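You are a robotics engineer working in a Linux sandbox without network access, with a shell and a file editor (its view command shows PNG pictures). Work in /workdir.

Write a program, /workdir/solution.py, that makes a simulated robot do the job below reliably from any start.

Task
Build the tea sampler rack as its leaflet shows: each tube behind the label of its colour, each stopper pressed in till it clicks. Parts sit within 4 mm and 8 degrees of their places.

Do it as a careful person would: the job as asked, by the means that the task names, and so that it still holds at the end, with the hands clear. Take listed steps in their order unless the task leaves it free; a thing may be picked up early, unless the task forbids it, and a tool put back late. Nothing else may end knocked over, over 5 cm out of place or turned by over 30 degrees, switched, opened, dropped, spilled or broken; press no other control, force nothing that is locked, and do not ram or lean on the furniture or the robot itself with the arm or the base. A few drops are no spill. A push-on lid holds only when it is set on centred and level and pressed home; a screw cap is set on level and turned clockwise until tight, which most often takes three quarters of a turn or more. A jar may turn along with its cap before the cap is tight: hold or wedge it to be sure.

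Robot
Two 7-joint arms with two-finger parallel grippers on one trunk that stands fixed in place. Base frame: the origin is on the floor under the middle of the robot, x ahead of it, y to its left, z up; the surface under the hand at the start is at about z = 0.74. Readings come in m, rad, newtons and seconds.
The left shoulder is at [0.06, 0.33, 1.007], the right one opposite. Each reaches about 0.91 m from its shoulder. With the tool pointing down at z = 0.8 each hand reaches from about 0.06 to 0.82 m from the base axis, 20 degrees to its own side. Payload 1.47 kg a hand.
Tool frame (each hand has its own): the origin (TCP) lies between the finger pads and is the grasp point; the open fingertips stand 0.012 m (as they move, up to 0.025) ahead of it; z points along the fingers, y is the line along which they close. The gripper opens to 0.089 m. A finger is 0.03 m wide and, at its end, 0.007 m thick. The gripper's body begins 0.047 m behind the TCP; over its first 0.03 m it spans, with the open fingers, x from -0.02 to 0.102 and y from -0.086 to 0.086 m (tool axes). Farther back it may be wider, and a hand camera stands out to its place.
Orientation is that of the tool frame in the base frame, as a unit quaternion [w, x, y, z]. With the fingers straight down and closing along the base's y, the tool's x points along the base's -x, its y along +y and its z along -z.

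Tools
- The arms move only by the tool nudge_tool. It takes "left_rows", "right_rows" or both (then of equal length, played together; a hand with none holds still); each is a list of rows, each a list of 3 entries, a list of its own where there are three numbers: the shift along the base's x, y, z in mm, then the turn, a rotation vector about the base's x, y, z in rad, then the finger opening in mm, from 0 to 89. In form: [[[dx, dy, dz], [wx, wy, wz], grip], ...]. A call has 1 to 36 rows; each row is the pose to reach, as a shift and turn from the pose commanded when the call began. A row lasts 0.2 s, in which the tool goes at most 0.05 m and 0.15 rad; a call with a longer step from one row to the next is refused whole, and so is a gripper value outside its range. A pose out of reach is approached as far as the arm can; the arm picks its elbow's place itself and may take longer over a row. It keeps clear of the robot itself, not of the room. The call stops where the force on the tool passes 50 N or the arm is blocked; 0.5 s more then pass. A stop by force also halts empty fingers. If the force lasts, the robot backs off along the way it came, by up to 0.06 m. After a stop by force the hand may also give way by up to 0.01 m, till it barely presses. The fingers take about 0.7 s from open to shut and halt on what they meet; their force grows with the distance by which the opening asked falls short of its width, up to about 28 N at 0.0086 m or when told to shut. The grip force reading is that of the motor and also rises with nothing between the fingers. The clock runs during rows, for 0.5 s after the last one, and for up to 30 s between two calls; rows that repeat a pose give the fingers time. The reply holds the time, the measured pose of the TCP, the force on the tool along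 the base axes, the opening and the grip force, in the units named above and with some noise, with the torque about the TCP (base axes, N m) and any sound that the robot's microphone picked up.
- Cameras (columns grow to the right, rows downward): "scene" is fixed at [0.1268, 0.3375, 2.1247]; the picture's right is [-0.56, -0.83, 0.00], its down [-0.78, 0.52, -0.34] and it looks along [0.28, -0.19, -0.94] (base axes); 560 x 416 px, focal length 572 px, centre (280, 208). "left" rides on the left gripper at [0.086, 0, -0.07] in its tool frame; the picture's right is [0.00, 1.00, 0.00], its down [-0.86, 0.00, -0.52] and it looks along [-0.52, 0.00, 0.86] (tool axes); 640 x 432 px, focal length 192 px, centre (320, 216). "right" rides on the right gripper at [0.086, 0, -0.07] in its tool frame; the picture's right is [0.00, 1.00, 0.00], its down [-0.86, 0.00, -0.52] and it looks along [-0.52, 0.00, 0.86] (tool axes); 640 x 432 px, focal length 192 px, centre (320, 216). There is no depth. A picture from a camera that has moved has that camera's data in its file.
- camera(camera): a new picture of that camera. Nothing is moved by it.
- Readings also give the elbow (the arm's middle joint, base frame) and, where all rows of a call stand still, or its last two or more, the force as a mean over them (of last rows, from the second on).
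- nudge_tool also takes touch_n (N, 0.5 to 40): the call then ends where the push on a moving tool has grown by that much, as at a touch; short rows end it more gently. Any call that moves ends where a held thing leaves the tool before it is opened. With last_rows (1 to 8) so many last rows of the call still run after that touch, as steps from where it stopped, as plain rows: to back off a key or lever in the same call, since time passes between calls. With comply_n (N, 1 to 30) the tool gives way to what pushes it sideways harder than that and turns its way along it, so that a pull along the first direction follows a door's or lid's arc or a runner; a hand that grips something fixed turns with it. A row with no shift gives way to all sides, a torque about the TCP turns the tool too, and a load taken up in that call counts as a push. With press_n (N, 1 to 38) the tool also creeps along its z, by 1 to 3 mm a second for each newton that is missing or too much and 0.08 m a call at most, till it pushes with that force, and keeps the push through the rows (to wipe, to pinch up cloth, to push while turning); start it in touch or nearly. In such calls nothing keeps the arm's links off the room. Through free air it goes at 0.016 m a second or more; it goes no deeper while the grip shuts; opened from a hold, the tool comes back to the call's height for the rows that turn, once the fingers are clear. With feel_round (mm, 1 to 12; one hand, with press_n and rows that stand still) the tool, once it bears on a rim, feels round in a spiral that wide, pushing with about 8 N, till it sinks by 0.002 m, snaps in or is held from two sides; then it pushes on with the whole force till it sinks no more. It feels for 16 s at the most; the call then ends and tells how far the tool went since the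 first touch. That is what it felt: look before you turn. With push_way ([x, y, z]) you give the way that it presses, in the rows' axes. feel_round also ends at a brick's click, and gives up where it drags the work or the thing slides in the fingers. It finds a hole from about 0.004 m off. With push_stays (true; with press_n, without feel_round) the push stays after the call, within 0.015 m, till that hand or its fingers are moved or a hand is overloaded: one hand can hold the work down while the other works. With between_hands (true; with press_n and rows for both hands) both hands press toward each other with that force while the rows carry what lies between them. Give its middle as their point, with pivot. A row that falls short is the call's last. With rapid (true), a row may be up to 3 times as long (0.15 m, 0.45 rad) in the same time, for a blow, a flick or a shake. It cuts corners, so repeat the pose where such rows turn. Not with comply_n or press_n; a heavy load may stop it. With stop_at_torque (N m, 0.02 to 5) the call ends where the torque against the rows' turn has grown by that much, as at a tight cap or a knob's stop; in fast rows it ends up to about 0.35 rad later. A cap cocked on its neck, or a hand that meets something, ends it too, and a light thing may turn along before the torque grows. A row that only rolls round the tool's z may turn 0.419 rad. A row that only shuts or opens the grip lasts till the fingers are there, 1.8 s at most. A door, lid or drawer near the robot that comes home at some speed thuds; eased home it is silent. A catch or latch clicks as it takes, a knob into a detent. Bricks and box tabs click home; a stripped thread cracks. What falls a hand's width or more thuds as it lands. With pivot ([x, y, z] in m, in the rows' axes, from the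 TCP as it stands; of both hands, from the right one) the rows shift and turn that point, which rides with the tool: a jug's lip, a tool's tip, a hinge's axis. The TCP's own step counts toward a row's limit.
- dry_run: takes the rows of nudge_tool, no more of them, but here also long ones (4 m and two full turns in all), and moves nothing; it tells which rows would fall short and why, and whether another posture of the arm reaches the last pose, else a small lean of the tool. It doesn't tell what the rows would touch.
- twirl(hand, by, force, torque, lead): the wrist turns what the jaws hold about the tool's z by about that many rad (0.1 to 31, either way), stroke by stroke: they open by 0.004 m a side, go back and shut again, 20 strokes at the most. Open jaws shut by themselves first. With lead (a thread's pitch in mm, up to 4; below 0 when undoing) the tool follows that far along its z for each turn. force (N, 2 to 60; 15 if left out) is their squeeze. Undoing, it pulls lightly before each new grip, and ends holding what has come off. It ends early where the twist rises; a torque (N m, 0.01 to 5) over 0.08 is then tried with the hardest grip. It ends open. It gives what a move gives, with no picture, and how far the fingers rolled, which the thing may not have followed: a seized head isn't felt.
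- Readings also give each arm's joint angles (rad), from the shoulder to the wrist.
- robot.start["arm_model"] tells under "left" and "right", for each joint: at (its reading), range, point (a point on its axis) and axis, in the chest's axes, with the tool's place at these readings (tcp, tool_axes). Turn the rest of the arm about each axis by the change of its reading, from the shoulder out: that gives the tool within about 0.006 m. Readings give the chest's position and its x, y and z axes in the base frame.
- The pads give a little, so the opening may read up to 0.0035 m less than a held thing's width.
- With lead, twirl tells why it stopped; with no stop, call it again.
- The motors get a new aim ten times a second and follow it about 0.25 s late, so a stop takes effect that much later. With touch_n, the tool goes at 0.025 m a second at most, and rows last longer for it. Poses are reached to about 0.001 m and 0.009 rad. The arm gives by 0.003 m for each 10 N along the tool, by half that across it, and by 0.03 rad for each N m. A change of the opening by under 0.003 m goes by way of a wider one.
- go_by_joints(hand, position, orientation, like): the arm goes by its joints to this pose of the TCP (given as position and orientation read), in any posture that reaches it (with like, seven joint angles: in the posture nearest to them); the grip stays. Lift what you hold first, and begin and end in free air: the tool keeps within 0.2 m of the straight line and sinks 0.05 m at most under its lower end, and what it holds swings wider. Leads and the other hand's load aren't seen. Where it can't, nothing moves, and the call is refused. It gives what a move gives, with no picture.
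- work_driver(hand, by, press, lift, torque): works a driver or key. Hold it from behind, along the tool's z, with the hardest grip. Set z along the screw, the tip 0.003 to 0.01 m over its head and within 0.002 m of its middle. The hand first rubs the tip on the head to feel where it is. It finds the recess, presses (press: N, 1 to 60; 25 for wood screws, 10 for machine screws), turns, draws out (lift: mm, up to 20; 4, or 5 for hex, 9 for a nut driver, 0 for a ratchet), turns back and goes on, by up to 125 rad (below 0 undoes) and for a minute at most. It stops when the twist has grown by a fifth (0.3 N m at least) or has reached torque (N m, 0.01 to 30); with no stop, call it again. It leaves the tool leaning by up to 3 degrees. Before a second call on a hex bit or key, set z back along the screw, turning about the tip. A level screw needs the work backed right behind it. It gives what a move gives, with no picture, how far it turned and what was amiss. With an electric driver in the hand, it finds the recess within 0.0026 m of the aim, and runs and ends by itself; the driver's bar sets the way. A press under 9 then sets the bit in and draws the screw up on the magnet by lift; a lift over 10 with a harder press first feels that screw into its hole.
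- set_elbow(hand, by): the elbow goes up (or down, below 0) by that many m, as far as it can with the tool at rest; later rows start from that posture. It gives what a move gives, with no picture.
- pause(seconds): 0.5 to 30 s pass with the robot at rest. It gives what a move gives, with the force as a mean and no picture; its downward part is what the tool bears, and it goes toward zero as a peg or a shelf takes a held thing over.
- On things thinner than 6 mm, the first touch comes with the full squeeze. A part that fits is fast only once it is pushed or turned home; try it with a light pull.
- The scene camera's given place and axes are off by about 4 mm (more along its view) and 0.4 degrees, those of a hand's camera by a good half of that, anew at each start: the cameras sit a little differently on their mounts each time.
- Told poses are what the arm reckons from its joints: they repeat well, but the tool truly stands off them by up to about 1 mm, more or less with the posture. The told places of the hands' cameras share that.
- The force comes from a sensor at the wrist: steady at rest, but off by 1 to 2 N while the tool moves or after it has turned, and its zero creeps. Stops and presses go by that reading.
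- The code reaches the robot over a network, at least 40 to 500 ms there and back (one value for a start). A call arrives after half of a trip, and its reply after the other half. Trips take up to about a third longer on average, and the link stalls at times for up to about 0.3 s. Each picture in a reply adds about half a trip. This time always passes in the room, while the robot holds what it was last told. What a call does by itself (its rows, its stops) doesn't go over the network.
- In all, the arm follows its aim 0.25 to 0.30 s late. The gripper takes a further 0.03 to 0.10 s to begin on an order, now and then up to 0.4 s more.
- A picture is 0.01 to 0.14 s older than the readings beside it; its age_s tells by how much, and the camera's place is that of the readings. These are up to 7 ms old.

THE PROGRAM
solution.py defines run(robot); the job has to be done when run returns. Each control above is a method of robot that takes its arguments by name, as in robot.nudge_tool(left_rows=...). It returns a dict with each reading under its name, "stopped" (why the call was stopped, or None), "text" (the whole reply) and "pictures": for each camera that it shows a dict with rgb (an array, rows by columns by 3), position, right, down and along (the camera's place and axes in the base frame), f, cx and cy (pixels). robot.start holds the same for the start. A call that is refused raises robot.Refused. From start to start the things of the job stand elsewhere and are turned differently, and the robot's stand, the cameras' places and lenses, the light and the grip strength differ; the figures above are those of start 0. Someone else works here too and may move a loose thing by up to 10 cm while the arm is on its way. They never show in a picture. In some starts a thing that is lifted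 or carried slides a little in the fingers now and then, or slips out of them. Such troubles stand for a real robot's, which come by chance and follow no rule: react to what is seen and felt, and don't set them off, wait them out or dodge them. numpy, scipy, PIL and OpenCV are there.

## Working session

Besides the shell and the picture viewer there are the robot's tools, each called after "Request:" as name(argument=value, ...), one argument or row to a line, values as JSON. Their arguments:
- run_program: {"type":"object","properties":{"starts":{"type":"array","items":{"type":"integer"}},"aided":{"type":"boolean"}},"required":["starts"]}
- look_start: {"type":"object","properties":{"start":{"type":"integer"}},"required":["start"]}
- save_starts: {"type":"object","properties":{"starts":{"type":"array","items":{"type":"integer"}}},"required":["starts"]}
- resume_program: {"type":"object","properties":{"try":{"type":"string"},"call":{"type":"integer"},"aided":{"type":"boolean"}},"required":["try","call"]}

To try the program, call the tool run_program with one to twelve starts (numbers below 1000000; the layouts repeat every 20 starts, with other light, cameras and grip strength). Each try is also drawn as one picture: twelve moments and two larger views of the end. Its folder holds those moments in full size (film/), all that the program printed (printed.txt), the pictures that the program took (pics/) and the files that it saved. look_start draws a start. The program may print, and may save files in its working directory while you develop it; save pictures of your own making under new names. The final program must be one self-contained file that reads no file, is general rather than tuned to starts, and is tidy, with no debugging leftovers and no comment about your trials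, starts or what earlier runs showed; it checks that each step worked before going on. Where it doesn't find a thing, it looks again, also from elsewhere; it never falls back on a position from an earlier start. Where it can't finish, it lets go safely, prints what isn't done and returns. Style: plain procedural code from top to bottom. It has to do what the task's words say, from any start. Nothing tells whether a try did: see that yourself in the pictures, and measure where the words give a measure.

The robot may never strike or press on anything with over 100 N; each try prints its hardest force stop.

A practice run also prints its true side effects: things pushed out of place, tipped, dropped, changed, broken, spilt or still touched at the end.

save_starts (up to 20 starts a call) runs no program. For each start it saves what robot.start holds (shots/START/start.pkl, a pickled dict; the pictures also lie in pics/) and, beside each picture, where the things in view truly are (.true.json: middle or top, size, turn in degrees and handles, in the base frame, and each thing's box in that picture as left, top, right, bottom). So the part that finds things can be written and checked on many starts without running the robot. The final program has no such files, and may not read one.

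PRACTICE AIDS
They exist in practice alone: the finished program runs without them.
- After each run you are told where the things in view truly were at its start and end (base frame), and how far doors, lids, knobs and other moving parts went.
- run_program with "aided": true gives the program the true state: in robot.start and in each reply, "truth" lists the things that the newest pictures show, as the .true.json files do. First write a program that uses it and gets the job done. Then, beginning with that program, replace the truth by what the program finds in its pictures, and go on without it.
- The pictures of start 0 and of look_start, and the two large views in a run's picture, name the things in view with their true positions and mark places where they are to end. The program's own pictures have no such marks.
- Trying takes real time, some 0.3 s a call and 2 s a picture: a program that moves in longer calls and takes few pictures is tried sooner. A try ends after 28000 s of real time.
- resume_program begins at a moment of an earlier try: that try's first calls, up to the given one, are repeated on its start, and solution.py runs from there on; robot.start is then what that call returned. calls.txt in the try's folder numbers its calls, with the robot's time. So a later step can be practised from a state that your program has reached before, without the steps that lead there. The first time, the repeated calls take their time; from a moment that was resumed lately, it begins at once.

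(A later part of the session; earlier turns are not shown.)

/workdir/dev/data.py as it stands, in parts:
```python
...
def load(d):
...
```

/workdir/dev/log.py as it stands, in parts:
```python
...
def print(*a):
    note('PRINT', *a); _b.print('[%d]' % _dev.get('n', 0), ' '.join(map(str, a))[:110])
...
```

```bash
cd /workdir/dev && cat p3*.py p4*.py
```

```text
# ---------------------------------------------------------------- what stands where

def seat_of(kind, slot):
    return make_part(kind, on_part(state["foot"], *slot, SEAT[kind]), yaw_of(state["foot"]))


def rack_parts():
    return [state["foot"]] + [seat_of(kind, slot) for kind, slot in state["built"]]


def all_but(part):
    return rack_parts() + [other for other in state["loose"] if other is not part]


def held_parts(hand):
    """What this hand holds, in the base frame: a list of one part or none."""
    if state["held"] is None or state["held"]["hand"] != hand:
        return []
    point, axes = tool_pose(hand)
    return [{**state["held"], "origin": point + axes @ state["held"]["origin"], "axes": axes @ state["held"]["axes"]}]


# ---------------------------------------------------------------- keeping clear of things

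def hand_points(width):
    """Points on the hand's hull, in the tool frame."""
    half, tip = width / 2, fingertip(width)
    finger = [(half, tip), (half + 0.007, tip), (half + 0.009, tip - 0.02), (half + 0.014, tip - 0.04),
              (half + 0.028, -0.035), (half + 0.042, -0.05)]
    points = [(x, side * y, z) for y, z in finger for x in (-0.015, 0.0, 0.015) for side in (1, -1)]
    points += [(x, y, -0.047) for x in np.linspace(-0.036, 0.036, 5) for y in np.linspace(-0.045, 0.045, 6)]
    points += [(x, y, z) for x in (0.055, 0.08, 0.105) for y in (-0.015, 0.015) for z in (-0.06, -0.095)]
    points += [0.056 * heading(angle) + z * UP for angle in np.arange(12) * np.pi / 6 for z in (-0.09, -0.16, -0.23)]
    return np.array(points)


def distance_to(part, points):
    size = np.array(SIZE[part["kind"]])
    local = abs((points - on_part(part, 0, 0, size[2] / 2)) @ part["axes"])
    if part["kind"] in ROUND:
        local, size = np.stack([np.hypot(local[..., 0], local[..., 1]), local[..., 2]], -1), size[1:]
    gaps = local - size / 2
    return np.linalg.norm(np.maximum(gaps, 0), axis=-1) + np.minimum(gaps.max(-1), 0)


def distance_to_leaflet(points):
    """The leaflet stands somewhere behind the parts and leans back."""
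    face = state["back"] + 0.25 * (points[..., 2] - TABLE)
    return np.maximum(face - points[..., 0], points[..., 2] - TABLE - 0.27)


def hull_at(hand, pose, width=None):
    """Points on the hand and on what it holds, at a pose of (point, yaw, lean)."""
    points = hand_points(state["aim"][hand]["grip"] if width is None else width)
    if held_parts(hand):
        points = np.vstack([hand_points(SIZE[state["held"]["kind"]][1]), corners(state["held"])])
    return pose[0] + points @ tool_axes(*pose[1:]).T


def room_at(pose, width, parts):
    """The gap between the hand at this pose and the parts, the leaflet or the robot's shoulders."""
    points = pose[0] + hand_points(width) @ tool_axes(*pose[1:]).T
    gaps = [distance_to(part, points) for part in parts] + [distance_to_leaflet(points)]
    gaps += [np.hypot(*(points - shoulder).T[:2]) - 0.1 for shoulder in SHOULDER.values()]
    return np.min(gaps)


def strain(hand, pose):
    """How awkward this pose is for the arm; above 10 where it is out of reach."""
    point, yaw, lean = pose
    upright = point - 0.247 * (tool_axes(yaw, lean)[:, 2] + UP)
    spare, turn = spare_reach(hand, upright), wrist_turn(hand, upright, yaw)
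    cost = 0.04 * (turn - 1.5) ** 2 + max(0, 0.9 - turn) + 4 * max(0, 0.1 - spare)
    cost += 2 * abs(np.hypot(*(upright - SHOULDER[hand])[:2]) - 0.35)
    cost += sum(np.linalg.norm(point - p) < 0.12 and abs(yaw - y) < 0.5 for h, p, y in state["awkward"] if h == hand)
    return cost + (0 if spare > 0.004 and 0.25 < turn < 5.9 else 10 + abs(spare))


def best_pose(hand, poses, width, parts, rise):
    """Of these poses the one that leaves the most room and is easy to reach, also from above; and its cost."""
    costs = []
    for pose in poses:
        cost = max(strain(hand, pose), strain(hand, (pose[0] + rise * UP, *pose[1:])))
        costs.append(cost + 100 * max(0, 0.015 - room_at(pose, width, parts)) if cost < 10 else cost + 10)
    return poses[int(np.argmin(costs))], min(costs)


def yaws_along(yaw, step):
    return yaw + step * np.arange(-round(2.6 * np.pi / step), round(2.6 * np.pi / step))


def lift_elbow(robot, hand):
    joints = state["reply"][hand + "_joint angles"]
    if abs(joints[2]) > 0.6:
        before = tool_pose(hand)[0]  #D
        state["reply"] = robot.set_elbow(hand=hand, by=0.15)
        note("elbow", hand, joints, "->", state["reply"][hand + "_joint angles"], np.round(1000 * (tool_pose(hand)[0] - before), 1))  #D


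def check_move(hand, reply):
    """Raises Trouble unless the hand is where it was sent, with its load."""
    aim = state["aim"][hand]
    if held_parts(hand) and opening(hand) < SIZE[state["held"]["kind"]][1] - 0.005:
        kind, state["held"] = state["held"]["kind"], None
        raise Trouble(f"the {kind} slipped out of the fingers")
    if reply["stopped"]:
        raise Trouble(f"the {hand} hand was stopped: {reply['stopped']}")
    point, axes = tool_pose(hand)
    if np.linalg.norm(point - aim["point"]) > 0.006 or np.linalg.norm(axes - aim["axes"]) > 0.06:
        state["awkward"].append((hand, aim["point"], aim["yaw"]))
        aim.update(point=point, axes=axes)
        raise Trouble(f"the {hand} hand fell short of its goal")


def go_over(robot, hand, point, yaw, lean=0.0):
    """Goes to a pose by way of a height that clears every part, swinging round away from the leaflet."""
    aim = state["aim"][hand]
    start, goal = (aim["point"], aim["yaw"], aim["lean"]), (point, yaw, lean)
    if np.hypot(*(point - start[0])[:2]) < 0.015 and abs(yaw - start[1]) + abs(lean - start[2]) < 0.15:
        return check_move(hand, travel(robot, hand, [goal], step=0.005, touch_n=6))
    shares = np.linspace(0, 1, 25)
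    below = max(-hull_at(hand, (np.zeros(3), 0.0, start[2] + s * (lean - start[2])))[:, 2].min() for s in shares)
    ends = [(at_height(p, max(p[2], CRUISE + below)), y, l) for p, y, l in (start, goal)]
    for pull in np.arange(0, 0.2, 0.02):
        farthest = max(p[0] for p, _, _ in ends) - pull
        first, last = [(within_reach(hand, np.minimum(p, [farthest, np.inf, np.inf]), 0.008), y, l) for p, y, l in ends]
        gaps = [distance_to_leaflet(hull_at(hand, [a + s * (b - a) for a, b in zip(first, last)])).min() for s in shares]
        if min(gaps) > 0.01:
            break
    stations = [(within_reach(hand, ends[0][0], 0.008), *start[1:]), first, last, (within_reach(hand, ends[1][0], 0.008), yaw, lean)]
    stations = [b for a, b in zip([start] + stations, stations) if np.linalg.norm(a[0] - b[0]) + abs(a[1] - b[1]) + abs(a[2] - b[2]) > 0.004]
    if stations:
        check_move(hand, travel(robot, hand, stations, step=0.03 if held_parts(hand) else 0.04))
    if np.linalg.norm(aim["point"] - point) + abs(aim["yaw"] - yaw) + abs(aim["lean"] - lean) > 0.0005:
        check_move(hand, travel(robot, hand, [goal], step=0.005, touch_n=6))


def park(robot, hand):
    point = np.array([0.36, SIDE[hand] * 0.42, 1.06])
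    if np.linalg.norm(state["aim"][hand]["point"] - point) > 0.01:
        go_over(robot, hand, point, bearing(hand, point) + SIDE[hand] * 0.9)
        lift_elbow(robot, hand)


def set_grip(robot, hand, width):
    aim = state["aim"][hand]
    aim["grip"] = width
    send(robot, hand, [(aim["point"], aim["yaw"], aim["lean"])])


# ---------------------------------------------------------------- looking the table over

def look_past_load(robot, hand):
    return without(look(robot, hand), held_parts(hand))


def overview(robot):
    """Views of the whole table from both hands; each time from somewhat different places."""
    shift = 0.04 * (0, 1, -1)[state["overviews"] % 3]
    state["overviews"] += 1
    views = []
    for hand in sorted(SIDE, key=lambda h: SIDE[h] * state["aim"][h]["point"][1]):
        park(robot, OTHER[hand])
        for x, y in ((0.52 + shift / 2, 0.16 + shift), (0.37 + shift, 0.27 - shift)):
            go_over(robot, hand, np.array([x, SIDE[hand] * y, 1.06]), SIDE[hand] * 0.3)
            views.append(look_past_load(robot, hand))
    return views


def best_fit(views, guesses):
    fits = [fit(views, guess) for guess in guesses]
    fits = [part for part in fits if part["agree"] > 0.4]
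    return max(fits, key=lambda part: part["agree"] + 2 * part.get("score", 0), default=None)


def fit_rack(views):
    """Corrects the rack's place from its uppermost flat part; False if it is not about where it was."""
    guide = [part for part in rack_parts() if part["kind"] in HOLES][-1]
    top = guide["origin"][2] + SIZE[guide["kind"]][2]
    found = fit([without(view, rack_parts(), top) for view in views], guide)
    note("rack", guide["kind"], np.round(1000 * (found["origin"] - guide["origin"])[:2], 1), "%.2f deg" % np.degrees(wrap(yaw_of(found) - yaw_of(guide))), "agree %.2f of %d" % (found["agree"], found["sought"]))  #D
    if found["agree"] > 0.55:
        state["foot"] = make_part("foot", at_height(found["origin"], TABLE), yaw_of(found))
    return found["agree"] > 0.55


def survey(robot):
    """Finds the rack and all loose parts."""
    views = overview(robot)
    if state["foot"] is None or not fit_rack(views):
        state["foot"] = best_fit(views, scan_for_slab(views, "foot")) or state["foot"]
    if state["foot"] is None:
        raise Trouble("the rack's foot is not to be seen")
    state["labels"] = state["labels"] or read_labels(views, state["foot"])
    taken = [kind for kind, _ in state["built"]] + ([state["held"]["kind"]] if state["held"] else [])
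    views = [without(view, rack_parts()) for view in views]
    block, tubes = find_block(views)
    loose = [block] + tubes if block else []
    views = [without(view, loose) for view in views]
    rail = None if "rail" in taken else best_fit(views, scan_for_slab(views, "rail"))
    if rail:
        loose.append(rail)
        views = [without(view, [rail]) for view in views]
    for kind, count in (("stopper", len(SOCKETS)), ("post", len(POST_HOLES))):
        found = [part for part in scan_for_upright(views, kind) if part["score"] > 0.4]
        loose += [fit(views, part) for part in found[:count - taken.count(kind)]]
    state["loose"] = loose
    if state["overviews"] == 1 or not state["built"]:
        state["back"] = max(corners(part)[:, 0].max() for part in all_but(None)) + 0.01
        state["table spots"] += [at_height(part["origin"], TABLE) for part in all_but(None)]
    note("survey", state["labels"], [(p["kind"][:4], p.get("colour", ""), np.round(p["origin"][:2], 3).tolist(), round(float(p.get("score", p.get("vote", 0))), 2)) for p in loose])  #D


def calibrate_on_foot(robot, hand):
    park(robot, OTHER[hand])
    views = []
    for turn, z, along in ((0.7, 0.92, 0.04), (1.6, 1.0, 0.0), (2.7, 0.92, -0.04)):
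        point = within_reach(hand, at_height(on_part(state["foot"], along, 0), z), 0.04)
        yaw = bearing(hand, point) + SIDE[hand] * turn
        while room_at((point, yaw, 0.0), 0.089, []) < 0.01 and point[2] < 1.05:
            point = within_reach(hand, point + 0.02 * UP, 0.04)
        go_over(robot, hand, point, yaw)
        views.append(look(robot, hand))
    foot = fit(views, state["foot"])
    if foot["agree"] < 0.15:
        raise Trouble("the rack's foot is not where it was")
    state["foot"] = calibrate(hand, views, foot)
    state["calibrated"].add(hand)
    note("calibrated", hand, np.round(1000 * state["correction"][hand], 1), "agree %.2f" % fit(views, state["foot"])["agree"])  #D


# ---------------------------------------------------------------- picking up

def grasp_poses(part):
    step = np.pi if part["kind"] in ("rail", "tube") else np.pi / 12
    point = on_part(part, 0, 0, GRASP[part["kind"]])
    return [(point, yaw, 0.0) for yaw in yaws_along(yaw_of(part), step)]


def jaw_gap(kind):
    return SIZE[kind][1] + 0.02


def hover_height(kind):
    """How far the hand rises from a grasp till its fingertips are well over the part."""
    return SIZE[kind][2] - GRASP[kind] + (0.085 if kind == "rail" else 0.05)


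def plan_grasp(hand, part):
    return best_pose(hand, grasp_poses(part), jaw_gap(part["kind"]), all_but(part), hover_height(part["kind"]))


def refit_tube(view, tube):
    """Places the tubes by the block that they stand in, and makes sure of this one's colour."""
    block = next(part for part in state["loose"] if part["kind"] == "block")
    tubes = [part for part in state["loose"] if "hole" in part]
    found = fit([without(view, tubes, TABLE + SIZE["block"][2])], block)
    note("block", np.round(1000 * (found["origin"] - block["origin"])[:2], 1), "agree %.2f of %d" % (found["agree"], found["sought"]))  #D
    if found["agree"] < 0.7:
        found, tubes = find_block([without(view, rack_parts())])
        if found is None or found["agree"] < 0.7:
            return False
    block.update(found)
    tubes = [part for part in state["loose"] if "hole" in part]
    for other in tubes:
        other.update(tube_in(block, other["hole"]))
    votes = band_votes([view], tube, tubes)
    note("votes", tube["colour"], np.round(votes, 2))  #D
    return votes[list(COLOURS).index(tube["colour"])] > max(0.1, 0.7 * votes.max())


def refit(view, part):
    """Corrects a loose part's place from a close view, searching round about if it was moved."""
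    kind = part["kind"]
    if kind == "tube":
        return refit_tube(view, part)
    view = without(view, [other for other in all_but(part) if other["kind"] in (kind, "foot", "block", "tube")])
    for search in (False, True):
        if not search:
            guesses = [part]
        elif kind == "rail":
            guesses = scan_for_slab([view], kind)
        else:
            guesses = scan_for_upright([view], kind, (part["origin"] - 0.13, part["origin"] + 0.13))
        for guess in guesses:
            found = fit([view], guess)
            note(kind, "search" if search else "", np.round(1000 * (found["origin"] - part["origin"])[:2], 1), "agree %.2f of %d" % (found["agree"], found["sought"]), "" if kind == "rail" else "score %.2f" % round_score([view], kind, found["origin"], UP))  #D
            if found["agree"] > 0.6 if kind == "rail" else round_score([view], kind, found["origin"], UP) > 0.4:
                part.update(found)
                return True
    return False


def pick_up(robot, hand, part):
    kind = part["kind"]
    rise = hover_height(kind) * UP
    park(robot, OTHER[hand])
    state["aim"][hand]["grip"] = jaw_gap(kind)
    for _ in range(4):
        (point, yaw, lean), cost = plan_grasp(hand, part)
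        if cost > 10:
            raise Trouble(f"the {kind} is out of the {hand} hand's reach")
        go_over(robot, hand, point + rise, yaw, lean)
        if not refit(look(robot, hand), part):
            raise Trouble(f"the {kind} is not where it was")
        pose = min(grasp_poses(part), key=lambda pose: abs(pose[1] - yaw) + abs(pose[2] - lean))
        if np.linalg.norm(pose[0] - point) < 0.008 and abs(pose[1] - yaw) < 0.1:
            break
    else:
        raise Trouble(f"the {kind} is seen in a new place each time")
    note("pick", kind, hand, "turn %.2f cost %.2f room %.3f" % (wrist_turn(hand, point, yaw), cost, room_at(pose, jaw_gap(kind), all_but(part))), state["reply"][hand + "_joint angles"])  #D
    lift_elbow(robot, hand)
    check_move(hand, travel(robot, hand, [(pose[0] + 0.7 * rise, *pose[1:]), pose], step=0.005, touch_n=5))
    if not refit(look(robot, hand), part) or np.linalg.norm(grasp_poses(part)[0][0] - pose[0]) > 0.006:
        raise Trouble(f"the {kind} is not between the fingers")
    set_grip(robot, hand, 0.0)
    note("opening", opening(hand))  #D
    if abs(opening(hand) - SIZE[kind][1]) > 0.004:
        raise Trouble(f"the fingers did not close on the {kind}")
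    point, axes = tool_pose(hand)
    up = part["axes"][:, 2] @ axes
    state["held"] = {**make_part(kind, (part["origin"] - point) @ axes * [1, 0, 1], 0.0, np.arctan2(up[0], up[2])),
                     "hand": hand, "colour": part.get("colour")}
    state["loose"] = [other for other in state["loose"] if other is not part]
    check_move(hand, travel(robot, hand, [(pose[0] + 0.04 * UP, *pose[1:])], step=0.015))


# ---------------------------------------------------------------- setting down and fitting in

def holding_pose(origin, yaw):
    """The hand's pose that sets the held part upright with its origin here."""
    up = state["held"]["axes"][:, 2]
    lean = np.arctan2(up[0], -up[2])
    return origin - tool_axes(yaw, lean) @ state["held"]["origin"], yaw, lean


def place_yaws(target):
    """Along the rack; for a post any that keeps the camera on the side where it sees the foot."""
    if target["kind"] != "post":
        return yaws_along(yaw_of(target), np.pi)
    outward = unit(target["origin"] - state["foot"]["origin"])
    return [yaw for yaw in yaws_along(yaw_of(target), np.pi / 12) if heading(yaw) @ outward > 0.1]


def place_cost(hand, target):
    poses = [(on_part(target, 0, 0, GRASP[target["kind"]]), yaw, 0.0) for yaw in place_yaws(target)]
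    return best_pose(hand, poses, jaw_gap(target["kind"]), all_but(None), DEPTH[target["kind"]] + 0.04)[1]


def plan_place(hand, target):
    poses = [holding_pose(target["origin"], yaw) for yaw in place_yaws(target)]
    return best_pose(hand, poses, jaw_gap(target["kind"]), all_but(None), DEPTH[target["kind"]] + 0.04)


def lower(robot, hand, origin, yaw, force):
    """Lowers the held part toward this place till it meets something; tells how far above it stopped."""
    point, yaw, lean = holding_pose(origin, yaw)
    aim = state["aim"][hand]
    sag = aim["point"] + aim["axes"] @ state["held"]["origin"] - held_parts(hand)[0]["origin"]
    reply = travel(robot, hand, [(point + sag * [0.5, 0.5, 0], yaw, lean)], step=0.0025, touch_n=force)
    state["clicked"] |= "snap" in str(reply.get("heard"))
    note("lower", np.round(1000 * (held_parts(hand)[0]["origin"] - origin), 1), "sag", np.round(1000 * sag[:2], 1), reply[hand + "_force"], bool(reply["stopped"]), reply.get("heard"))  #D
    return held_parts(hand)[0]["origin"][2] - origin[2]


def feel_in(robot, hand):
    """Leans the held part on the rim that stopped it and, only if it does bear there, feels round for the hole."""
    aim = state["aim"][hand]
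    unloaded = state["reply"][hand + "_force"][2]
    reply = send(robot, hand, [(aim["point"] - depth * UP, aim["yaw"], aim["lean"]) for depth in (0.001, 0.002, 0.0025, 0.0025)])
    state["clicked"] |= "snap" in str(reply.get("heard"))
    note("lean", reply[hand + "_force"], reply[hand + "_position"])  #D
    if reply[hand + "_force"][2] - unloaded > 3 and not state["clicked"]:
        reply = send(robot, hand, [(aim["point"], aim["yaw"], aim["lean"])] * 3, press_n=10, feel_round=3, push_way=[0, 0, -1])
        state["clicked"] |= "snap" in str(reply.get("heard"))
        note("feel", str(reply["stopped"])[30:80], reply.get("heard"), [v for k, v in reply.items() if "first touch" in k])  #D


def let_go(robot, hand):
    kind, state["held"] = state["held"]["kind"], None
    set_grip(robot, hand, SIZE[kind][1] + 0.014)
    aim = state["aim"][hand]
    travel(robot, hand, [(aim["point"] + hover_height(kind) * UP, aim["yaw"], aim["lean"])], step=0.02)
    if np.linalg.norm(tool_pose(hand)[0] - aim["point"]) > 0.002:  # pressing shifts the commanded pose
        aim["point"] = tool_pose(hand)[0]


def fit_in(robot, slot):
    hand, kind = state["held"]["hand"], state["held"]["kind"]
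    park(robot, OTHER[hand])
    (_, yaw, _), cost = plan_place(hand, seat_of(kind, slot))
    for _ in range(4):
        aimed = seat_of(kind, slot)
        origin = aimed["origin"] + (DEPTH[kind] + 0.015) * UP
        if kind == "rail":  # it would hide the foot
            aside = 0.07 * aimed["axes"][:, 1]
            origin = at_height(origin - np.sign(aside[0]) * aside, CRUISE)
        point, yaw, lean = holding_pose(origin, yaw)
        go_over(robot, hand, within_reach(hand, point, 0.004), yaw, lean)
        view = look(robot, hand)
        truth_note(hand)  #D
        if not fit_rack([without(view, held_parts(hand))]):
            raise Trouble("the rack is not where it was")
        seat = seat_of(kind, slot)
        yaw += wrap(yaw_of(seat) - yaw_of(aimed))
        if np.linalg.norm(seat["origin"] - aimed["origin"]) < 0.005:
            break
    if kind == "rail":
        go_over(robot, hand, *holding_pose(seat["origin"] + (DEPTH[kind] + 0.015) * UP, yaw))
        look(robot, hand)  #D
        truth_note(hand)  #D
    note("place", kind, hand, "turn %.2f cost %.2f" % (wrist_turn(hand, seat["origin"], yaw), cost), state["reply"][hand + "_joint angles"])  #D
    state["clicked"] = False
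    lower(robot, hand, seat["origin"] + (DEPTH[kind] + 0.004) * UP, yaw, 4)
    goal = seat["origin"] - 0.002 * UP
    for _ in range(3):
        short = lower(robot, hand, goal, yaw, 12 if kind == "stopper" else 4) - 0.002
        if short > 0.003 and not state["clicked"]:
            feel_in(robot, hand)
            origin = held_parts(hand)[0]["origin"]
            short, goal = origin[2] - seat["origin"][2], at_height(origin, goal[2])
        if short < 0.003 or state["clicked"]:
            break
    if short > 0.003 or (kind == "stopper" and not state["clicked"]):
        raise Trouble(f"the {kind} does not go in")
    state["built"].append((kind, slot))
    let_go(robot, hand)
    look(robot, hand)  #D
    truth_note(hand, seat)  #D


def free_spot(part):
    """A free place on the table, amid those where parts have stood, that both hands reach."""
    stood = np.array(state["table spots"])
    spots = np.concatenate([(stood[:, None] + share * (stood - stood[:, None])).reshape(-1, 3) for share in (0.25, 0.5)])
    length = SIZE[part["kind"]][0]
    body = spots[:, None] + np.linspace(-length / 2, length / 2, 7)[:, None] * heading(yaw_of(part)) + 0.01 * UP
    room = np.min([distance_to(other, body) for other in all_but(None)] + [distance_to_leaflet(body)], axis=(0, 2))
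    spare = np.array([min(spare_reach(hand, spot + 0.2 * UP) for hand in SIDE) for spot in spots])
    return spots[np.argmax(np.minimum(room, 0.07) + 2 * np.minimum(spare, 0.03) - 0.02 * np.linalg.norm(spots - part["origin"], axis=1))]


def set_down(robot):
    """Stands the held part on the table and returns it as a loose part."""
    hand = state["held"]["hand"]
    part = held_parts(hand)[0]
    target = make_part(part["kind"], free_spot(part), yaw_of(part))
    (_, yaw, _), _ = plan_place(hand, target)
    go_over(robot, hand, *holding_pose(target["origin"] + 0.015 * UP, yaw))
    lower(robot, hand, target["origin"] - 0.002 * UP, yaw, 3)
    target["colour"] = part["colour"]
    state["loose"].append(target)
    let_go(robot, hand)
    return target


# ---------------------------------------------------------------- the job

def fetch(robot, kind, slot, colour):
    """Picks up a part for this slot with a hand that reaches the slot, passing it across the table if need be."""
    parts = [part for part in state["loose"] if part["kind"] == kind and part.get("colour") == colour]
    if not parts:
        raise Trouble(f"no loose {kind} is to be seen")
    placing = {hand: place_cost(hand, seat_of(kind, slot)) + 0.3 * (hand != state["last hand"]) for hand in SIDE}
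    choices = [(plan_grasp(hand, part)[1] + min(placing[hand], 5 + placing[OTHER[hand]]), hand, part) for hand in SIDE for part in parts]
    _, hand, part = min(choices, key=lambda choice: choice[0])
    pick_up(robot, hand, part)
    if placing[hand] > 5 + placing[OTHER[hand]]:
        part = set_down(robot)
        hand = OTHER[hand]
        pick_up(robot, hand, part)
    state["last hand"] = hand


def back_off(robot):
    """After a mishap: frees the fingers, or keeps hold of the load, and rises straight up."""
    for hand, aim in state["aim"].items():
        if not held_parts(hand) and opening(hand) < 0.035:
            set_grip(robot, hand, opening(hand) + 0.014)
        rise = CRUISE - hull_at(hand, (aim["point"], aim["yaw"], aim["lean"]))[:, 2].min()
        if rise > 0:
            travel(robot, hand, [(aim["point"] + rise * UP, aim["yaw"], aim["lean"])], step=0.015)


def build_in(robot, kind, slot):
    for attempt in range(3):
        if (kind, slot) in state["built"]:
            break
        try:
            if attempt or state["foot"] is None:
                survey(robot)
            for hand in SIDE:
                if hand not in state["calibrated"]:
                    calibrate_on_foot(robot, hand)
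            if state["held"] is None:
                fetch(robot, kind, slot, state["labels"][SOCKETS.index(slot)] if kind == "tube" else None)
            fit_in(robot, slot)
        except Trouble as trouble:
            print(f"Trouble: {trouble}.")
            back_off(robot)
            for hand in SIDE:  #D
                if state["aim"][hand]["point"][2] < 1.05: look(robot, hand); truth_note(hand, None, True)  #D
    return (kind, slot) in state["built"]


def run(robot):
    state.update({"correction": {hand: np.zeros(6) for hand in SIDE}, "calibrated": set(), "white": {}, "overviews": 0,
                  "foot": None, "labels": None, "built": [], "loose": [], "held": None, "back": 0.55,
                  "table spots": [], "awkward": [], "last hand": None, "clicked": False})
    start_arms(robot)
    steps = [("post", slot) for slot in POST_HOLES] + [("rail", (0.0, 0.0))]
    steps += [(kind, slot) for kind in ("tube", "stopper") for slot in SOCKETS]
    for index, (kind, slot) in enumerate(steps):
        note("==", kind, slot, "t=%.0f" % state["reply"]["t"])  #D
        if not build_in(robot, kind, slot):
            print("Not done:", ", ".join(kind for kind, _ in steps[index:]))
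            break
    for hand in SIDE:
        park(robot, hand)
```

```bash
cd /workdir/dev && cat log.py off.py data.py show.py calls.py cases.py g2.py g3.py t10.py t11.py
```

```text
# ---- DEV HARNESS ----
import pickle as _pickle, time as _time, builtins as _b
_notes = []
_dev = {}
def note(*a):
    if 'nf' not in _dev: _dev['nf'] = open('notes.txt', 'w')
    _b.print('[%d]' % _dev.get('n', 0), *a, file=_dev['nf'], flush=True)
def print(*a):
    note('PRINT', *a); _b.print('[%d]' % _dev.get('n', 0), ' '.join(map(str, a))[:110])
def truth_note(hand, seat=None, everything=False):
    tr = _dev.get('truth')
    if not tr: return
    if everything:
        note('TRUTH', [(t['name'][-7:], t['centre'], t['tilt']) for t in tr if t.get('tilt')]); return
    p = seat or held_parts(hand)[0]
    c = on_part(p, 0, 0, SIZE[p['kind']][2] / 2)
    ts = [t for t in tr if t['name'].endswith(p['kind'])]
    if not ts: return
    t = min(ts, key=lambda t: np.linalg.norm(c - t['centre']))
    e = 1000 * (np.array(t['centre']) - c)
    note('TRUTH', 'seat' if seat else 'held', p['kind'], np.round(e if seat else e @ tool_pose(hand)[1], 1), 'tilt', t['tilt'])
class _Logged:
    def __init__(self, robot):
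        self._r = robot; self.start = robot.start; self.Refused = robot.Refused
        self.f = open('log.pkl', 'wb'); _dev['n'] = 0
        self._dump('start', {}, robot.start)
    def _dump(self, name, kw, r):
        r = dict(r); r['pictures'] = {c: {**p, 'rgb': cv2.imencode('.png', p['rgb'])[1]} for c, p in r.get('pictures', {}).items()}
        if name == 'camera':
            r['state'] = {k: v for k, v in state.items() if k != 'reply'}
            _dev['truth'] = r.get('truth')
        _pickle.dump((name, kw, r), self.f); self.f.flush()
    def __getattr__(self, name):
        fn = getattr(self._r, name)
        def call(**kw):
            r = fn(**kw); _dev['n'] += 1
            self._dump(name, kw, r)
            if r.get('heard') or r.get('stopped'): note('   t=%s heard=%s stopped=%s' % (r.get('t'), r.get('heard'), str(r.get('stopped'))[:100]))
            return r
        return call
_run = run
def run(robot):
    t0 = _time.time()
    try:
        _run(_Logged(robot))
    finally:
        _b.print('built %d, t=%.0f, real %.0f s' % (len(state.get('built', [])), state['reply']['t'], _time.time() - t0))
import sys, numpy as np, cv2, pickle
from data import *
src=''.join(open('/workdir/dev/'+f).read() for f in ('p0_head.py','p1_motion.py','p2_vision.py','p3_plan.py','p4_task.py'))
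exec(compile(src,'sol','exec'),globals())
RUNS=['005_start%d'%i for i in (7,11,18,5,19,8)]
def reset():
    state.clear(); state.update(correction={h:np.zeros(6) for h in SIDE},white={})
def views(d):
    reset(); out=[]
    for i,h,pic,last,truth in shots(d):
        state['reply']=last
        v=develop(pic,h); v['hand']=h; v['truth']=truth; v['raw']=pic['rgb']; v['last']=last; out.append(v)
    return out
def u8(m,s=255): 
    m=np.clip(np.nan_to_num(m,nan=0.25*255/s)*s,0,255).astype(np.uint8)
    return m if m.ndim==3 else np.dstack([m]*3)
def overlay(v,parts,size=60,zoom=5,centre=None,img=None):
    c=project(v,on_part(parts[0],0,0,SIZE[parts[0]['kind']][2]/2)) if centre is None else np.array(centre)
    M=np.array([[zoom,0,zoom*(size/2-c[0])],[0,zoom,zoom*(size/2-c[1])]],float)
    im=cv2.warpAffine(np.clip(v['raw']*1.4,0,255).astype(np.uint8) if img is None else img,M,(size*zoom,size*zoom),flags=cv2.INTER_CUBIC)
    for p in parts:
        P,N=outline(v,p)
        for q in project(v,P[~np.isnan(N[:,0])]): cv2.circle(im,tuple(np.round(M@[*q,1]).astype(int)),1,(0,255,0),-1)
        if 1:
            for q in find_edges(v,p,0.0015)[1]: cv2.circle(im,tuple(np.round(M@[*q,1]).astype(int)),1,(0,0,255),-1)
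    return im
def tp(t,kind):
    c=np.array(t['centre']); return make_part(kind,[c[0],c[1],t['foot_top_z'][0]],np.radians(t['yaw']))
def calibrated(d):
    vs=views(d); foot=fit(vs[:2],scan_for_slab(vs[:2],'foot')[0])
    for h,ix in (('left',[0,2,3,4]),('right',[1,10,11,12])):
        calibrate(h,[vs[i] for i in ix],foot)
    for v in vs: place_camera(v,state['correction'][v['hand']])
    return vs
def replay(d):
    """yields (call index, view) with the program's state restored as at that picture"""
    last=None; out={}
    for i,(n,kw,r) in enumerate(load(d)):
        if 'left_position' in r: last=r
        if n=='camera': out[i]=(kw['camera'],r,last)
    return out
def restore(rec):
    import copy
    h,r,last=rec; state.clear(); state.update(copy.deepcopy(r['state'])); state['reply']=last
    v=develop(r['pictures'][h],h); v.update(hand=h,truth=r.get('truth'),raw=r['pictures'][h]['rgb'],last=last); return v
def note(*a): print(*a)
import pickle, cv2, numpy as np, glob
def load(d):
    out=[]
    with open(f'/workdir/runs/{d}/log.pkl','rb') as f:
        while True:
            try: n,kw,r=pickle.load(f)
            except Exception: break
            for c,p in r['pictures'].items(): p['rgb']=cv2.imdecode(p['rgb'],cv2.IMREAD_UNCHANGED)
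            out.append((n,kw,r))
    return out
def shots(d):
    """(index, hand, picture, last move reply, truth)"""
    res=[];last=None
    for i,(n,kw,r) in enumerate(load(d)):
        if 'left_position' in r: last=r
        if n=='camera': res.append((i,kw['camera'],r['pictures'][kw['camera']],last,r.get('truth')))
    return res
def sheet(ims,cols,out='/workdir/tmp/m.png',labels=None):
    H=max(i.shape[0] for i in ims);W=max(i.shape[1] for i in ims)
    ims=[cv2.copyMakeBorder(np.ascontiguousarray(i[:,:,::-1]),0,H-i.shape[0],0,W-i.shape[1],0) for i in ims]
    if labels:
        for i,l in zip(ims,labels): cv2.putText(i,str(l),(3,14),0,0.5,(0,0,255),1,cv2.LINE_AA)
    while len(ims)%cols: ims.append(np.zeros_like(ims[0]))
    cv2.imwrite(out,np.vstack([np.hstack(ims[i:i+cols]) for i in range(0,len(ims),cols)]))
from off import *
ims=[];lab=[]
for a in sys.argv[1:]:
    d,ix=a.split(':'); R=replay(d)
    for i in ix.split(','):
        i=max(k for k in R if k<=int(i)); ims.append(np.clip(R[i][1]['pictures'][R[i][0]]['rgb']*1.15,0,255).astype(np.uint8)[:370]); lab.append(f'{d}:{i}')
sheet(ims,2,labels=lab)
import sys
from data import *
d,a,b=sys.argv[1],int(sys.argv[2]),int(sys.argv[3])
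L=load(d)
for i in range(a,min(b+1,len(L))):
    n,kw,r=L[i]
    if n=='camera': print(i,'camera',kw['camera']); continue
    h=kw.get('hand') or ('left' if 'left_rows' in kw else 'right'); rows=kw.get(h+'_rows',[])
    print(i,n,h,len(rows),[np.round(x,2).tolist() for x in rows[-1]] if rows else '',{k:v for k,v in kw.items() if 'rows' not in k and k!='hand'},'->',r.get(h+'_position'),r.get(h+'_force'),r.get(h+'_opening'),r.get(h+'_joint angles') if len(sys.argv)>4 else '',[(k[:50],str(v)[:70]) for k,v in r.items() if not k.startswith(('left_','right_','chest')) and k not in('text','pictures','truth','stopped')])
from off import *
import re, ast
def cases():
    out=[]
    for s in (9,10,12,13,14,15):
        d='009_start%d'%s; R=replay(d); txt=open(f'../runs/{d}/notes.txt').read()
        n=int(re.search(r'\[(\d+)\] OVERVIEW',txt).group(1))
        ov=[R[k] for k in sorted(R) if k>n][:4]
        cl=[(int(a),ast.literal_eval(b)) for a,b in re.findall(r'\[(\d+)\] CLOSE (.*)',txt)]
        for j,(i,t) in enumerate(cl):
            end=cl[j+1][0] if j+1<len(cl) else 9999
            recs=[R[k] for k in sorted(R) if i<k<=end]
            if len(recs)==3: out.append(dict(run=d,i=i,t=t,kind=t['name'].split()[-1],colour=t['name'].split()[0] if 'sample' in t['name'] else None,recs=recs,ov=ov))
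    return out
if __name__=='__main__':
    pickle.dump(cases(),open('cases.pkl','wb'))

def run(robot):
    state.update({"correction": {hand: np.zeros(6) for hand in SIDE}, "calibrated": set(), "white": {}, "overviews": 0,
                  "foot": None, "labels": None, "built": [], "loose": [], "held": None, "back": 0.55,
                  "table spots": [], "awkward": [], "last hand": None, "clicked": False})
    start_arms(robot)
    rng = np.random.default_rng(int(1e3 * abs(sum(robot.start["left_joint angles"]))))
    survey(robot)
    for hand in SIDE: calibrate_on_foot(robot, hand)
    for kind, colour in [("rail", None), ("post", None), ("post", None), ("stopper", None), ("stopper", None), ("stopper", None), ("stopper", None), ("tube", "cream"), ("tube", rng.choice(["red", "blue"])), ("tube", rng.choice(["green", "yellow"]))]:
        try:
            parts = [p for p in state["loose"] if p["kind"] == kind and p.get("colour") == colour]
            if not parts: continue
            _, hand, part = min([(plan_grasp(h, p)[1], h, p) for h in SIDE for p in parts], key=lambda c: c[0])
            pick_up(robot, hand, part)
            slot = {"rail": [(0, 0)], "post": POST_HOLES}.get(kind, SOCKETS); slot = slot[rng.integers(len(slot))]
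            seat = seat_of(kind, slot)
            s = min(1, rng.uniform(0.2, 1.2))
            o = at_height(part["origin"] + s * (seat["origin"] - part["origin"]), CRUISE)
            if s == 1 and kind == "post": o[2] = rng.uniform(0.78, 0.89)
            p, yaw, lean = holding_pose(o, state["aim"][hand]["yaw"] + 0.0)
            go_over(robot, hand, within_reach(hand, p), yaw, lean)
            note("DROP", kind, np.round(o, 3), s)
            state["held"] = None
            a = state["aim"][hand]; a["grip"] = SIZE[kind][1] + 0.02
            q = a["point"] + np.append(rng.normal(size=2) * 0.012, 0.005)
            send(robot, hand, [(a["point"] + k * (q - a["point"]), a["yaw"], a["lean"]) for k in (0.5, 1, 1, 1)])
            back_off(robot)
        except Trouble as t:
            print(t); state["held"] = None; back_off(robot)
    note("OVERVIEW")
    seen = []
    overview(robot)
    _dev["f"] = None
    allt = _dev["all"]
    for t in allt:
        if t["tilt"] < 3 or t["centre"][2] < 0.7 or "leaflet" in t["name"]: continue
        c = np.array(t["centre"]); hand = "left" if c[1] > 0.05 else "right"
        note("CLOSE", t)
        try:
            park(robot, OTHER[hand]); state["aim"][hand]["grip"] = 0.06
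            for turn in (0.5, 1.7, 2.9):
                yaw = bearing(hand, c) + SIDE[hand] * turn
                p = within_reach(hand, at_height(c, 0.915), 0.02)
                while room_at((p, yaw, 0.0), 0.06, []) < 0.01 and p[2] < 1.05: p = within_reach(hand, p + 0.02 * UP, 0.02)
                go_over(robot, hand, p, yaw); look(robot, hand)
        except Trouble as e:
            print(e); back_off(robot)
_look = look
def look(robot, hand):
    v = _look(robot, hand)
    if _dev.get("lastn", -9) < _dev["n"] - 12 or len(_dev.get("hist", [])) > 99: pass
    _dev.setdefault("hist", []).append(_dev.get("truth") or [])
    allt = []
    for tr in _dev["hist"][-4:]:
        for t in tr:
            if not any(np.linalg.norm(np.subtract(t["centre"], u["centre"])) < 0.005 for u in allt): allt.append(t)
    _dev["all"] = allt
    return v

def run(robot):
    start_arms(robot)
    hand = "right"
    travel(robot, "left", [(np.array([0.36, 0.42, 1.06]), bearing("left", np.array([0.36, 0.42, 1.06])) + 0.9, 0.0)])
    p0 = np.array([0.42, -0.2, 0.95]); y0 = bearing(hand, p0) - 3.1
    travel(robot, hand, [(p0, y0, 0.0)])
    aim = state["aim"][hand]; out = []; shown = 0
    for b, dist in ((0.2, 0.25), (0.2, 0.35), (0.2, 0.45), (0.2, 0.55), (0.2, 0.65), (0.7, 0.35), (0.7, 0.5), (0.7, 0.65), (1.1, 0.5)):
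        for lean, z in ((-0.35, 0.765), (0.6, 0.77), (1.05, 0.77), (1.4, 0.795)):
            row = ""
            for rel in (0.4, 1.0, 1.6, 2.2, 2.7, 3.14, 3.6, 4.1, 4.7, 5.3, 5.8):
                p = at_height(SHOULDER[hand] + dist * heading(b), z); yaw = b - rel
                st = [(at_height(p, 0.93), (yaw + y0) / 2, 0.0), (at_height(p, 0.93), yaw, 0.0), (at_height(p, 0.93), yaw, lean), (p, yaw, lean)]
                rows = [[(1000 * (q - aim["point"])).tolist(), Rotation.from_matrix(tool_axes(y, l) @ aim["axes"].T).as_rotvec().tolist(), 40.0] for q, y, l in st]
                r = robot.dry_run(right_rows=rows)
                out.append((b, dist, lean, rel, {k: v for k, v in r.items() if k != "pictures"}))
    import pickle; pickle.dump(out, open("dry.pkl", "wb"))
    print(out[0][4]["text"][:300])
from off import *
import time
C=pickle.load(open('cases.pkl','rb'))
mode=sys.argv[1]; kinds=sys.argv[2].split(',')
for c in C:
    if c['kind'] not in kinds or c['t']['centre'][0]>0.8: continue
    vs=[restore(r) for r in c['recs' if mode=='close' else 'ov']]; T=np.array(c['t']['centre']); t0=time.time()
    r=0.04 if mode=='close' else 0.1
    f=scan_for_strays(vs,c,(T-r,T+r))
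    if not f: print(c['run'],c['kind'],'NONE'); continue
    err=lambda p:np.round(1000*(on_part(p,0,0,SIZE[c['kind']][2]/2)-T),1); tilt=lambda p:round(np.degrees(np.arccos(p['axes'][2,2])))
    k=int(np.argmin([np.linalg.norm(err(p))>12 for p in f])); p=f[k]
    g=fit(vs,p,np.eye(6),(0.003,0.0015))
    print(c['run'][9:],c['i'],c['colour'] or c['kind'],c['t']['tilt'],'| rank',k,'%.2f'%p['score'],err(p),tilt(p),'| fit',err(g),tilt(g),'%.2f'%g['agree'],'%.2f'%score_of(vs,g),'dax %.0f'%np.degrees(np.arccos(min(1,p['axes'][:,2]@g['axes'][:,2]))),'| others',[round(float(q['score']),2) for q in f if np.linalg.norm(err(q))>20][:2],'%.1fs'%(time.time()-t0))
from off import *
C=pickle.load(open('cases.pkl','rb'))
for kind in ('post','stopper'):
    out=[]
    for c in C:
        if c['kind']!=kind or c['t']['centre'][0]>0.8: continue
        T=np.array(c['t']['centre']); row=[]
        for r in c['recs']:
            v=restore(r); f=scan_for_upright([v],kind,(T-0.025,T+0.025))
            if f: g=fit([v],f[0]); row.append('%.2f/%.2f'%(score_of([v],g),g['agree']))
        print(kind,c['t']['tilt'],row)
res={}
for d in ['008_start%d'%i for i in (1,2,3,4,5,11)]:
    R=replay(d)
    for i in sorted(R):
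        st=R[i][1]['state']; h=R[i][0]; p=np.array(R[i][2][h+'_position'])
        for q in st['loose']:
            if q['kind'] in('post','stopper') and np.linalg.norm((q['origin']-p)[:2])<0.01 and not st['held']:
                v=restore(R[i]); g=fit([v],q); res.setdefault((q['kind'],p[2]-0.74-GRASP[q['kind']]>0.02),[]).append((score_of([v],g),g['agree']))
for k,a in res.items(): print(k,len(a),np.round(np.percentile(a,[0,10,50],axis=0).T,2).tolist())
```

```bash
cd /workdir/dev && python3 - <<'E'
import pickle, numpy as np
D=pickle.load(open('../runs/010_start0/dry.pkl','rb'))
import itertools
for key,g in itertools.groupby(D,key=lambda d:d[:3]):
    g=list(g)
    print(key,' '.join('OK ' if 'every row is in reach' in d[4]['text'] else ('r%s '%''.join(sorted(set(__import__('re').findall(r'[Rr]ows? (\d)',d[4]['text'])))))[:3].ljust(3) for d in g))
seen=set()
for d in D:
    t=d[4]['text']
    if 'every row is in reach' not in t:
        k=''.join(c for c in t if not c.isdigit())[:200]
        if k not in seen: seen.add(k); print(d[:4],t[:420]); 
print(D[0][4].keys())
E
```

```text
(0.2, 0.25, -0.35) OK  OK  OK  OK  OK  OK  OK  OK  OK  OK  r4 
(0.2, 0.25, 0.6) OK  OK  OK  OK  r4  r4  r4  OK  OK  OK  OK 
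(0.2, 0.25, 1.05) OK  OK  OK  OK  r3  r3  r3  OK  OK  OK  OK 
(0.2, 0.25, 1.4) OK  OK  OK  OK  r3  r3  r3  OK  OK  OK  OK 
(0.2, 0.35, -0.35) OK  OK  OK  OK  OK  OK  OK  OK  OK  OK  OK 
(0.2, 0.35, 0.6) OK  OK  OK  OK  OK  OK  OK  OK  OK  OK  OK 
(0.2, 0.35, 1.05) OK  OK  OK  OK  OK  r4  OK  OK  OK  OK  OK 
(0.2, 0.35, 1.4) OK  OK  OK  OK  r4  r3  r4  OK  OK  OK  OK 
(0.2, 0.45, -0.35) OK  OK  OK  OK  OK  OK  OK  OK  OK  OK  OK 
(0.2, 0.45, 0.6) OK  OK  OK  OK  OK  OK  OK  OK  OK  OK  OK 
(0.2, 0.45, 1.05) OK  OK  OK  OK  OK  OK  OK  OK  OK  OK  OK 
(0.2, 0.45, 1.4) r3  OK  OK  OK  OK  OK  OK  OK  OK  OK  r4 
(0.2, 0.55, -0.35) OK  OK  OK  OK  OK  OK  OK  OK  OK  OK  OK 
(0.2, 0.55, 0.6) OK  OK  OK  OK  OK  OK  OK  OK  OK  OK  OK 
(0.2, 0.55, 1.05) r3  OK  OK  OK  OK  OK  OK  OK  OK  OK  r3 
(0.2, 0.55, 1.4) r3  r3  OK  OK  OK  OK  OK  OK  OK  r3  r3 
(0.2, 0.65, -0.35) OK  OK  OK  OK  r3  r3  r3  OK  OK  OK  OK 
(0.2, 0.65, 0.6) r3  r3  OK  OK  OK  OK  OK  OK  OK  r3  r3 
(0.2, 0.65, 1.05) r3  r3  OK  OK  OK  OK  OK  OK  OK  r3  r3 
(0.2, 0.65, 1.4) r3  r3  OK  OK  OK  OK  OK  OK  OK  r3  r3 
(0.7, 0.35, -0.35) OK  OK  OK  OK  OK  OK  OK  OK  OK  OK  OK 
(0.7, 0.35, 0.6) OK  OK  OK  OK  OK  OK  OK  OK  OK  OK  OK 
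(0.7, 0.35, 1.05) OK  OK  OK  OK  OK  r4  OK  OK  OK  OK  OK 
(0.7, 0.35, 1.4) OK  OK  OK  OK  OK  r3  r4  OK  OK  OK  OK 
(0.7, 0.5, -0.35) OK  OK  OK  OK  OK  OK  OK  OK  OK  OK  OK 
(0.7, 0.5, 0.6) OK  OK  OK  OK  OK  OK  OK  OK  OK  OK  OK 
(0.7, 0.5, 1.05) r3  OK  OK  OK  OK  OK  OK  OK  OK  OK  r3 
(0.7, 0.5, 1.4) r3  OK  OK  OK  OK  OK  OK  OK  OK  OK  r3 
(0.7, 0.65, -0.35) OK  OK  OK  OK  r3  r3  r3  OK  OK  OK  OK 
(0.7, 0.65, 0.6) r3  r3  OK  OK  OK  OK  OK  OK  OK  r3  r3 
(0.7, 0.65, 1.05) r3  r3  OK  OK  OK  OK  OK  OK  OK  r3  r3 
(0.7, 0.65, 1.4) r3  r3  OK  OK  OK  OK  OK  OK  OK  r3  r3 
(1.1, 0.5, -0.35) OK  OK  OK  OK  OK  OK  OK  OK  OK  OK  OK 
(1.1, 0.5, 0.6) OK  OK  OK  OK  OK  OK  OK  OK  OK  OK  OK 
(1.1, 0.5, 1.05) r3  OK  OK  OK  OK  OK  OK  OK  r3  OK  r3 
(1.1, 0.5, 1.4) r3  OK  OK  OK  OK  OK  OK  OK  r3  r3  r3 
(0.2, 0.25, -0.35, 5.8) right hand would fall short: row 4 (row 4: the arm would meet the robot's body; short by 0.079 m and 0.0 rad; another posture of the arm reaches the last pose)
(0.2, 0.25, 0.6, 2.7) right hand would fall short: row 4 (row 4: joint 2, 4 at its end (1 is at the shoulder); short by 0.147 m and 0.0 rad; another posture of the arm reaches the last pose)
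(0.2, 0.25, 1.05, 2.7) right hand would fall short: row 3, 4 (row 3: joint 2, 4 at its end (1 is at the shoulder); short by 0.002 m and 0.401 rad; no clear posture reaches the last pose from here; it does with the tool turned by [0.105, 0.07, 0.227] rad about the base axes)
(0.2, 0.25, 1.05, 3.14) right hand would fall short: row 3, 4 (row 3: joint 4 at its end (1 is at the shoulder); short by 0.0 m and 0.506 rad; no clear posture reaches the last pose from here; it does with the tool turned by [-0.262, -0.052, -0.454] rad about the base axes)
(0.2, 0.25, 1.05, 3.6) right hand would fall short: row 3, 4 (row 3: joint 4 at its end (1 is at the shoulder); short by 0.0 m and 0.367 rad; another posture of the arm reaches the last pose)
(0.2, 0.25, 1.4, 3.14) right hand would fall short: row 3, 4 (row 3: joint 2, 4 at its end (1 is at the shoulder); short by 0.001 m and 0.82 rad; no clear posture reaches the last pose from here; it does with the tool turned by [-0.087, -0.017, -0.524] rad about the base axes)
(0.2, 0.35, 1.05, 3.14) right hand would fall short: row 4 (row 4: joint 5 at its end (1 is at the shoulder); short by 0.049 m and 0.0 rad; another posture of the arm reaches the last pose)
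(0.2, 0.35, 1.4, 3.6) right hand would fall short: row 4 (row 4: the arm would meet the robot's body; short by 0.039 m and 0.0 rad; no clear posture reaches the last pose from here; it does with the tool turned by [-0.07, -0.175, -0.175] rad about the base axes)
(0.2, 0.45, 1.4, 0.4) right hand would fall short: row 3, 4 (row 3: the arm is stretched; short by 0.0 m and 0.105 rad; no clear posture reaches the last pose from here; it does with the tool turned by [0.087, -0.017, -0.524] rad about the base axes)
(0.2, 0.45, 1.4, 5.8) right hand would fall short: row 4 (row 4: the arm is stretched; short by 0.101 m and 0.0 rad; no clear posture reaches the last pose from here; it does with the tool turned by [-0.07, -0.052, 0.524] rad about the base axes)
(0.2, 0.55, 1.05, 5.8) right hand would fall short: row 3, 4 (row 3: the arm is stretched; short by 0.001 m and 0.454 rad; no clear posture reaches the last pose from here; it does with the tool turned by [0.332, -0.401, 0.0] rad about the base axes)
(0.2, 0.55, 1.4, 0.4) right hand would fall short: row 3, 4 (row 3: the arm is stretched; short by 0.0 m and 0.925 rad; no clear posture reaches the last pose from here)
(0.2, 0.55, 1.4, 5.3) right hand would fall short: row 3, 4 (row 3: the arm is stretched; short by 0.0 m and 0.192 rad; no clear posture reaches the last pose from here; it does with the tool turned by [-0.035, -0.087, 0.524] rad about the base axes)
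(0.2, 0.65, 0.6, 1.0) right hand would fall short: row 3, 4 (row 3: the arm is stretched; short by 0.001 m and 0.244 rad; no clear posture reaches the last pose from here; it does with the tool turned by [-0.035, -0.244, -0.105] rad about the base axes)
(0.7, 0.35, 1.4, 3.14) right hand would fall short: row 3, 4 (row 3: joint 4, 5 at its end (1 is at the shoulder); short by 0.0 m and 0.07 rad; another posture of the arm reaches the last pose)
(0.7, 0.35, 1.4, 3.6) right hand would fall short: row 4 (row 4: the arm would meet the robot's body; short by 0.039 m and 0.0 rad; no clear posture reaches the last pose from here; it does with the tool turned by [0.017, -0.192, -0.175] rad about the base axes)
(1.1, 0.5, 1.05, 0.4) right hand would fall short: row 3, 4 (row 3: joint 7 at its end (1 is at the shoulder); short by 0.0 m and 0.262 rad; no clear posture reaches the last pose from here; it does with the tool turned by [0.192, 0.175, -0.454] rad about the base axes)
(1.1, 0.5, 1.05, 4.7) right hand would fall short: row 3, 4 (row 3: the arm would meet the other arm; short by 0.0 m and 0.07 rad; another posture of the arm reaches the last pose)
(1.1, 0.5, 1.05, 5.8) right hand would fall short: row 3, 4 (row 3: the arm is stretched; short by 0.0 m and 0.087 rad; no clear posture reaches the last pose from here; it does with the tool turned by [0.262, 0.0, 0.0] rad about the base axes)
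(1.1, 0.5, 1.4, 0.4) right hand would fall short: row 3, 4 (row 3: joint 7 at its end (1 is at the shoulder); short by 0.001 m and 0.698 rad; no clear posture reaches the last pose from here)
(1.1, 0.5, 1.4, 5.3) right hand would fall short: row 3, 4 (row 3: the arm would meet the other arm; short by 0.0 m and 0.262 rad; no clear posture reaches the last pose from here; it does with the tool turned by [0.454, 0.262, 0.0] rad about the base axes)
dict_keys(['stopped', 'text', 'every row is in reach'])
```

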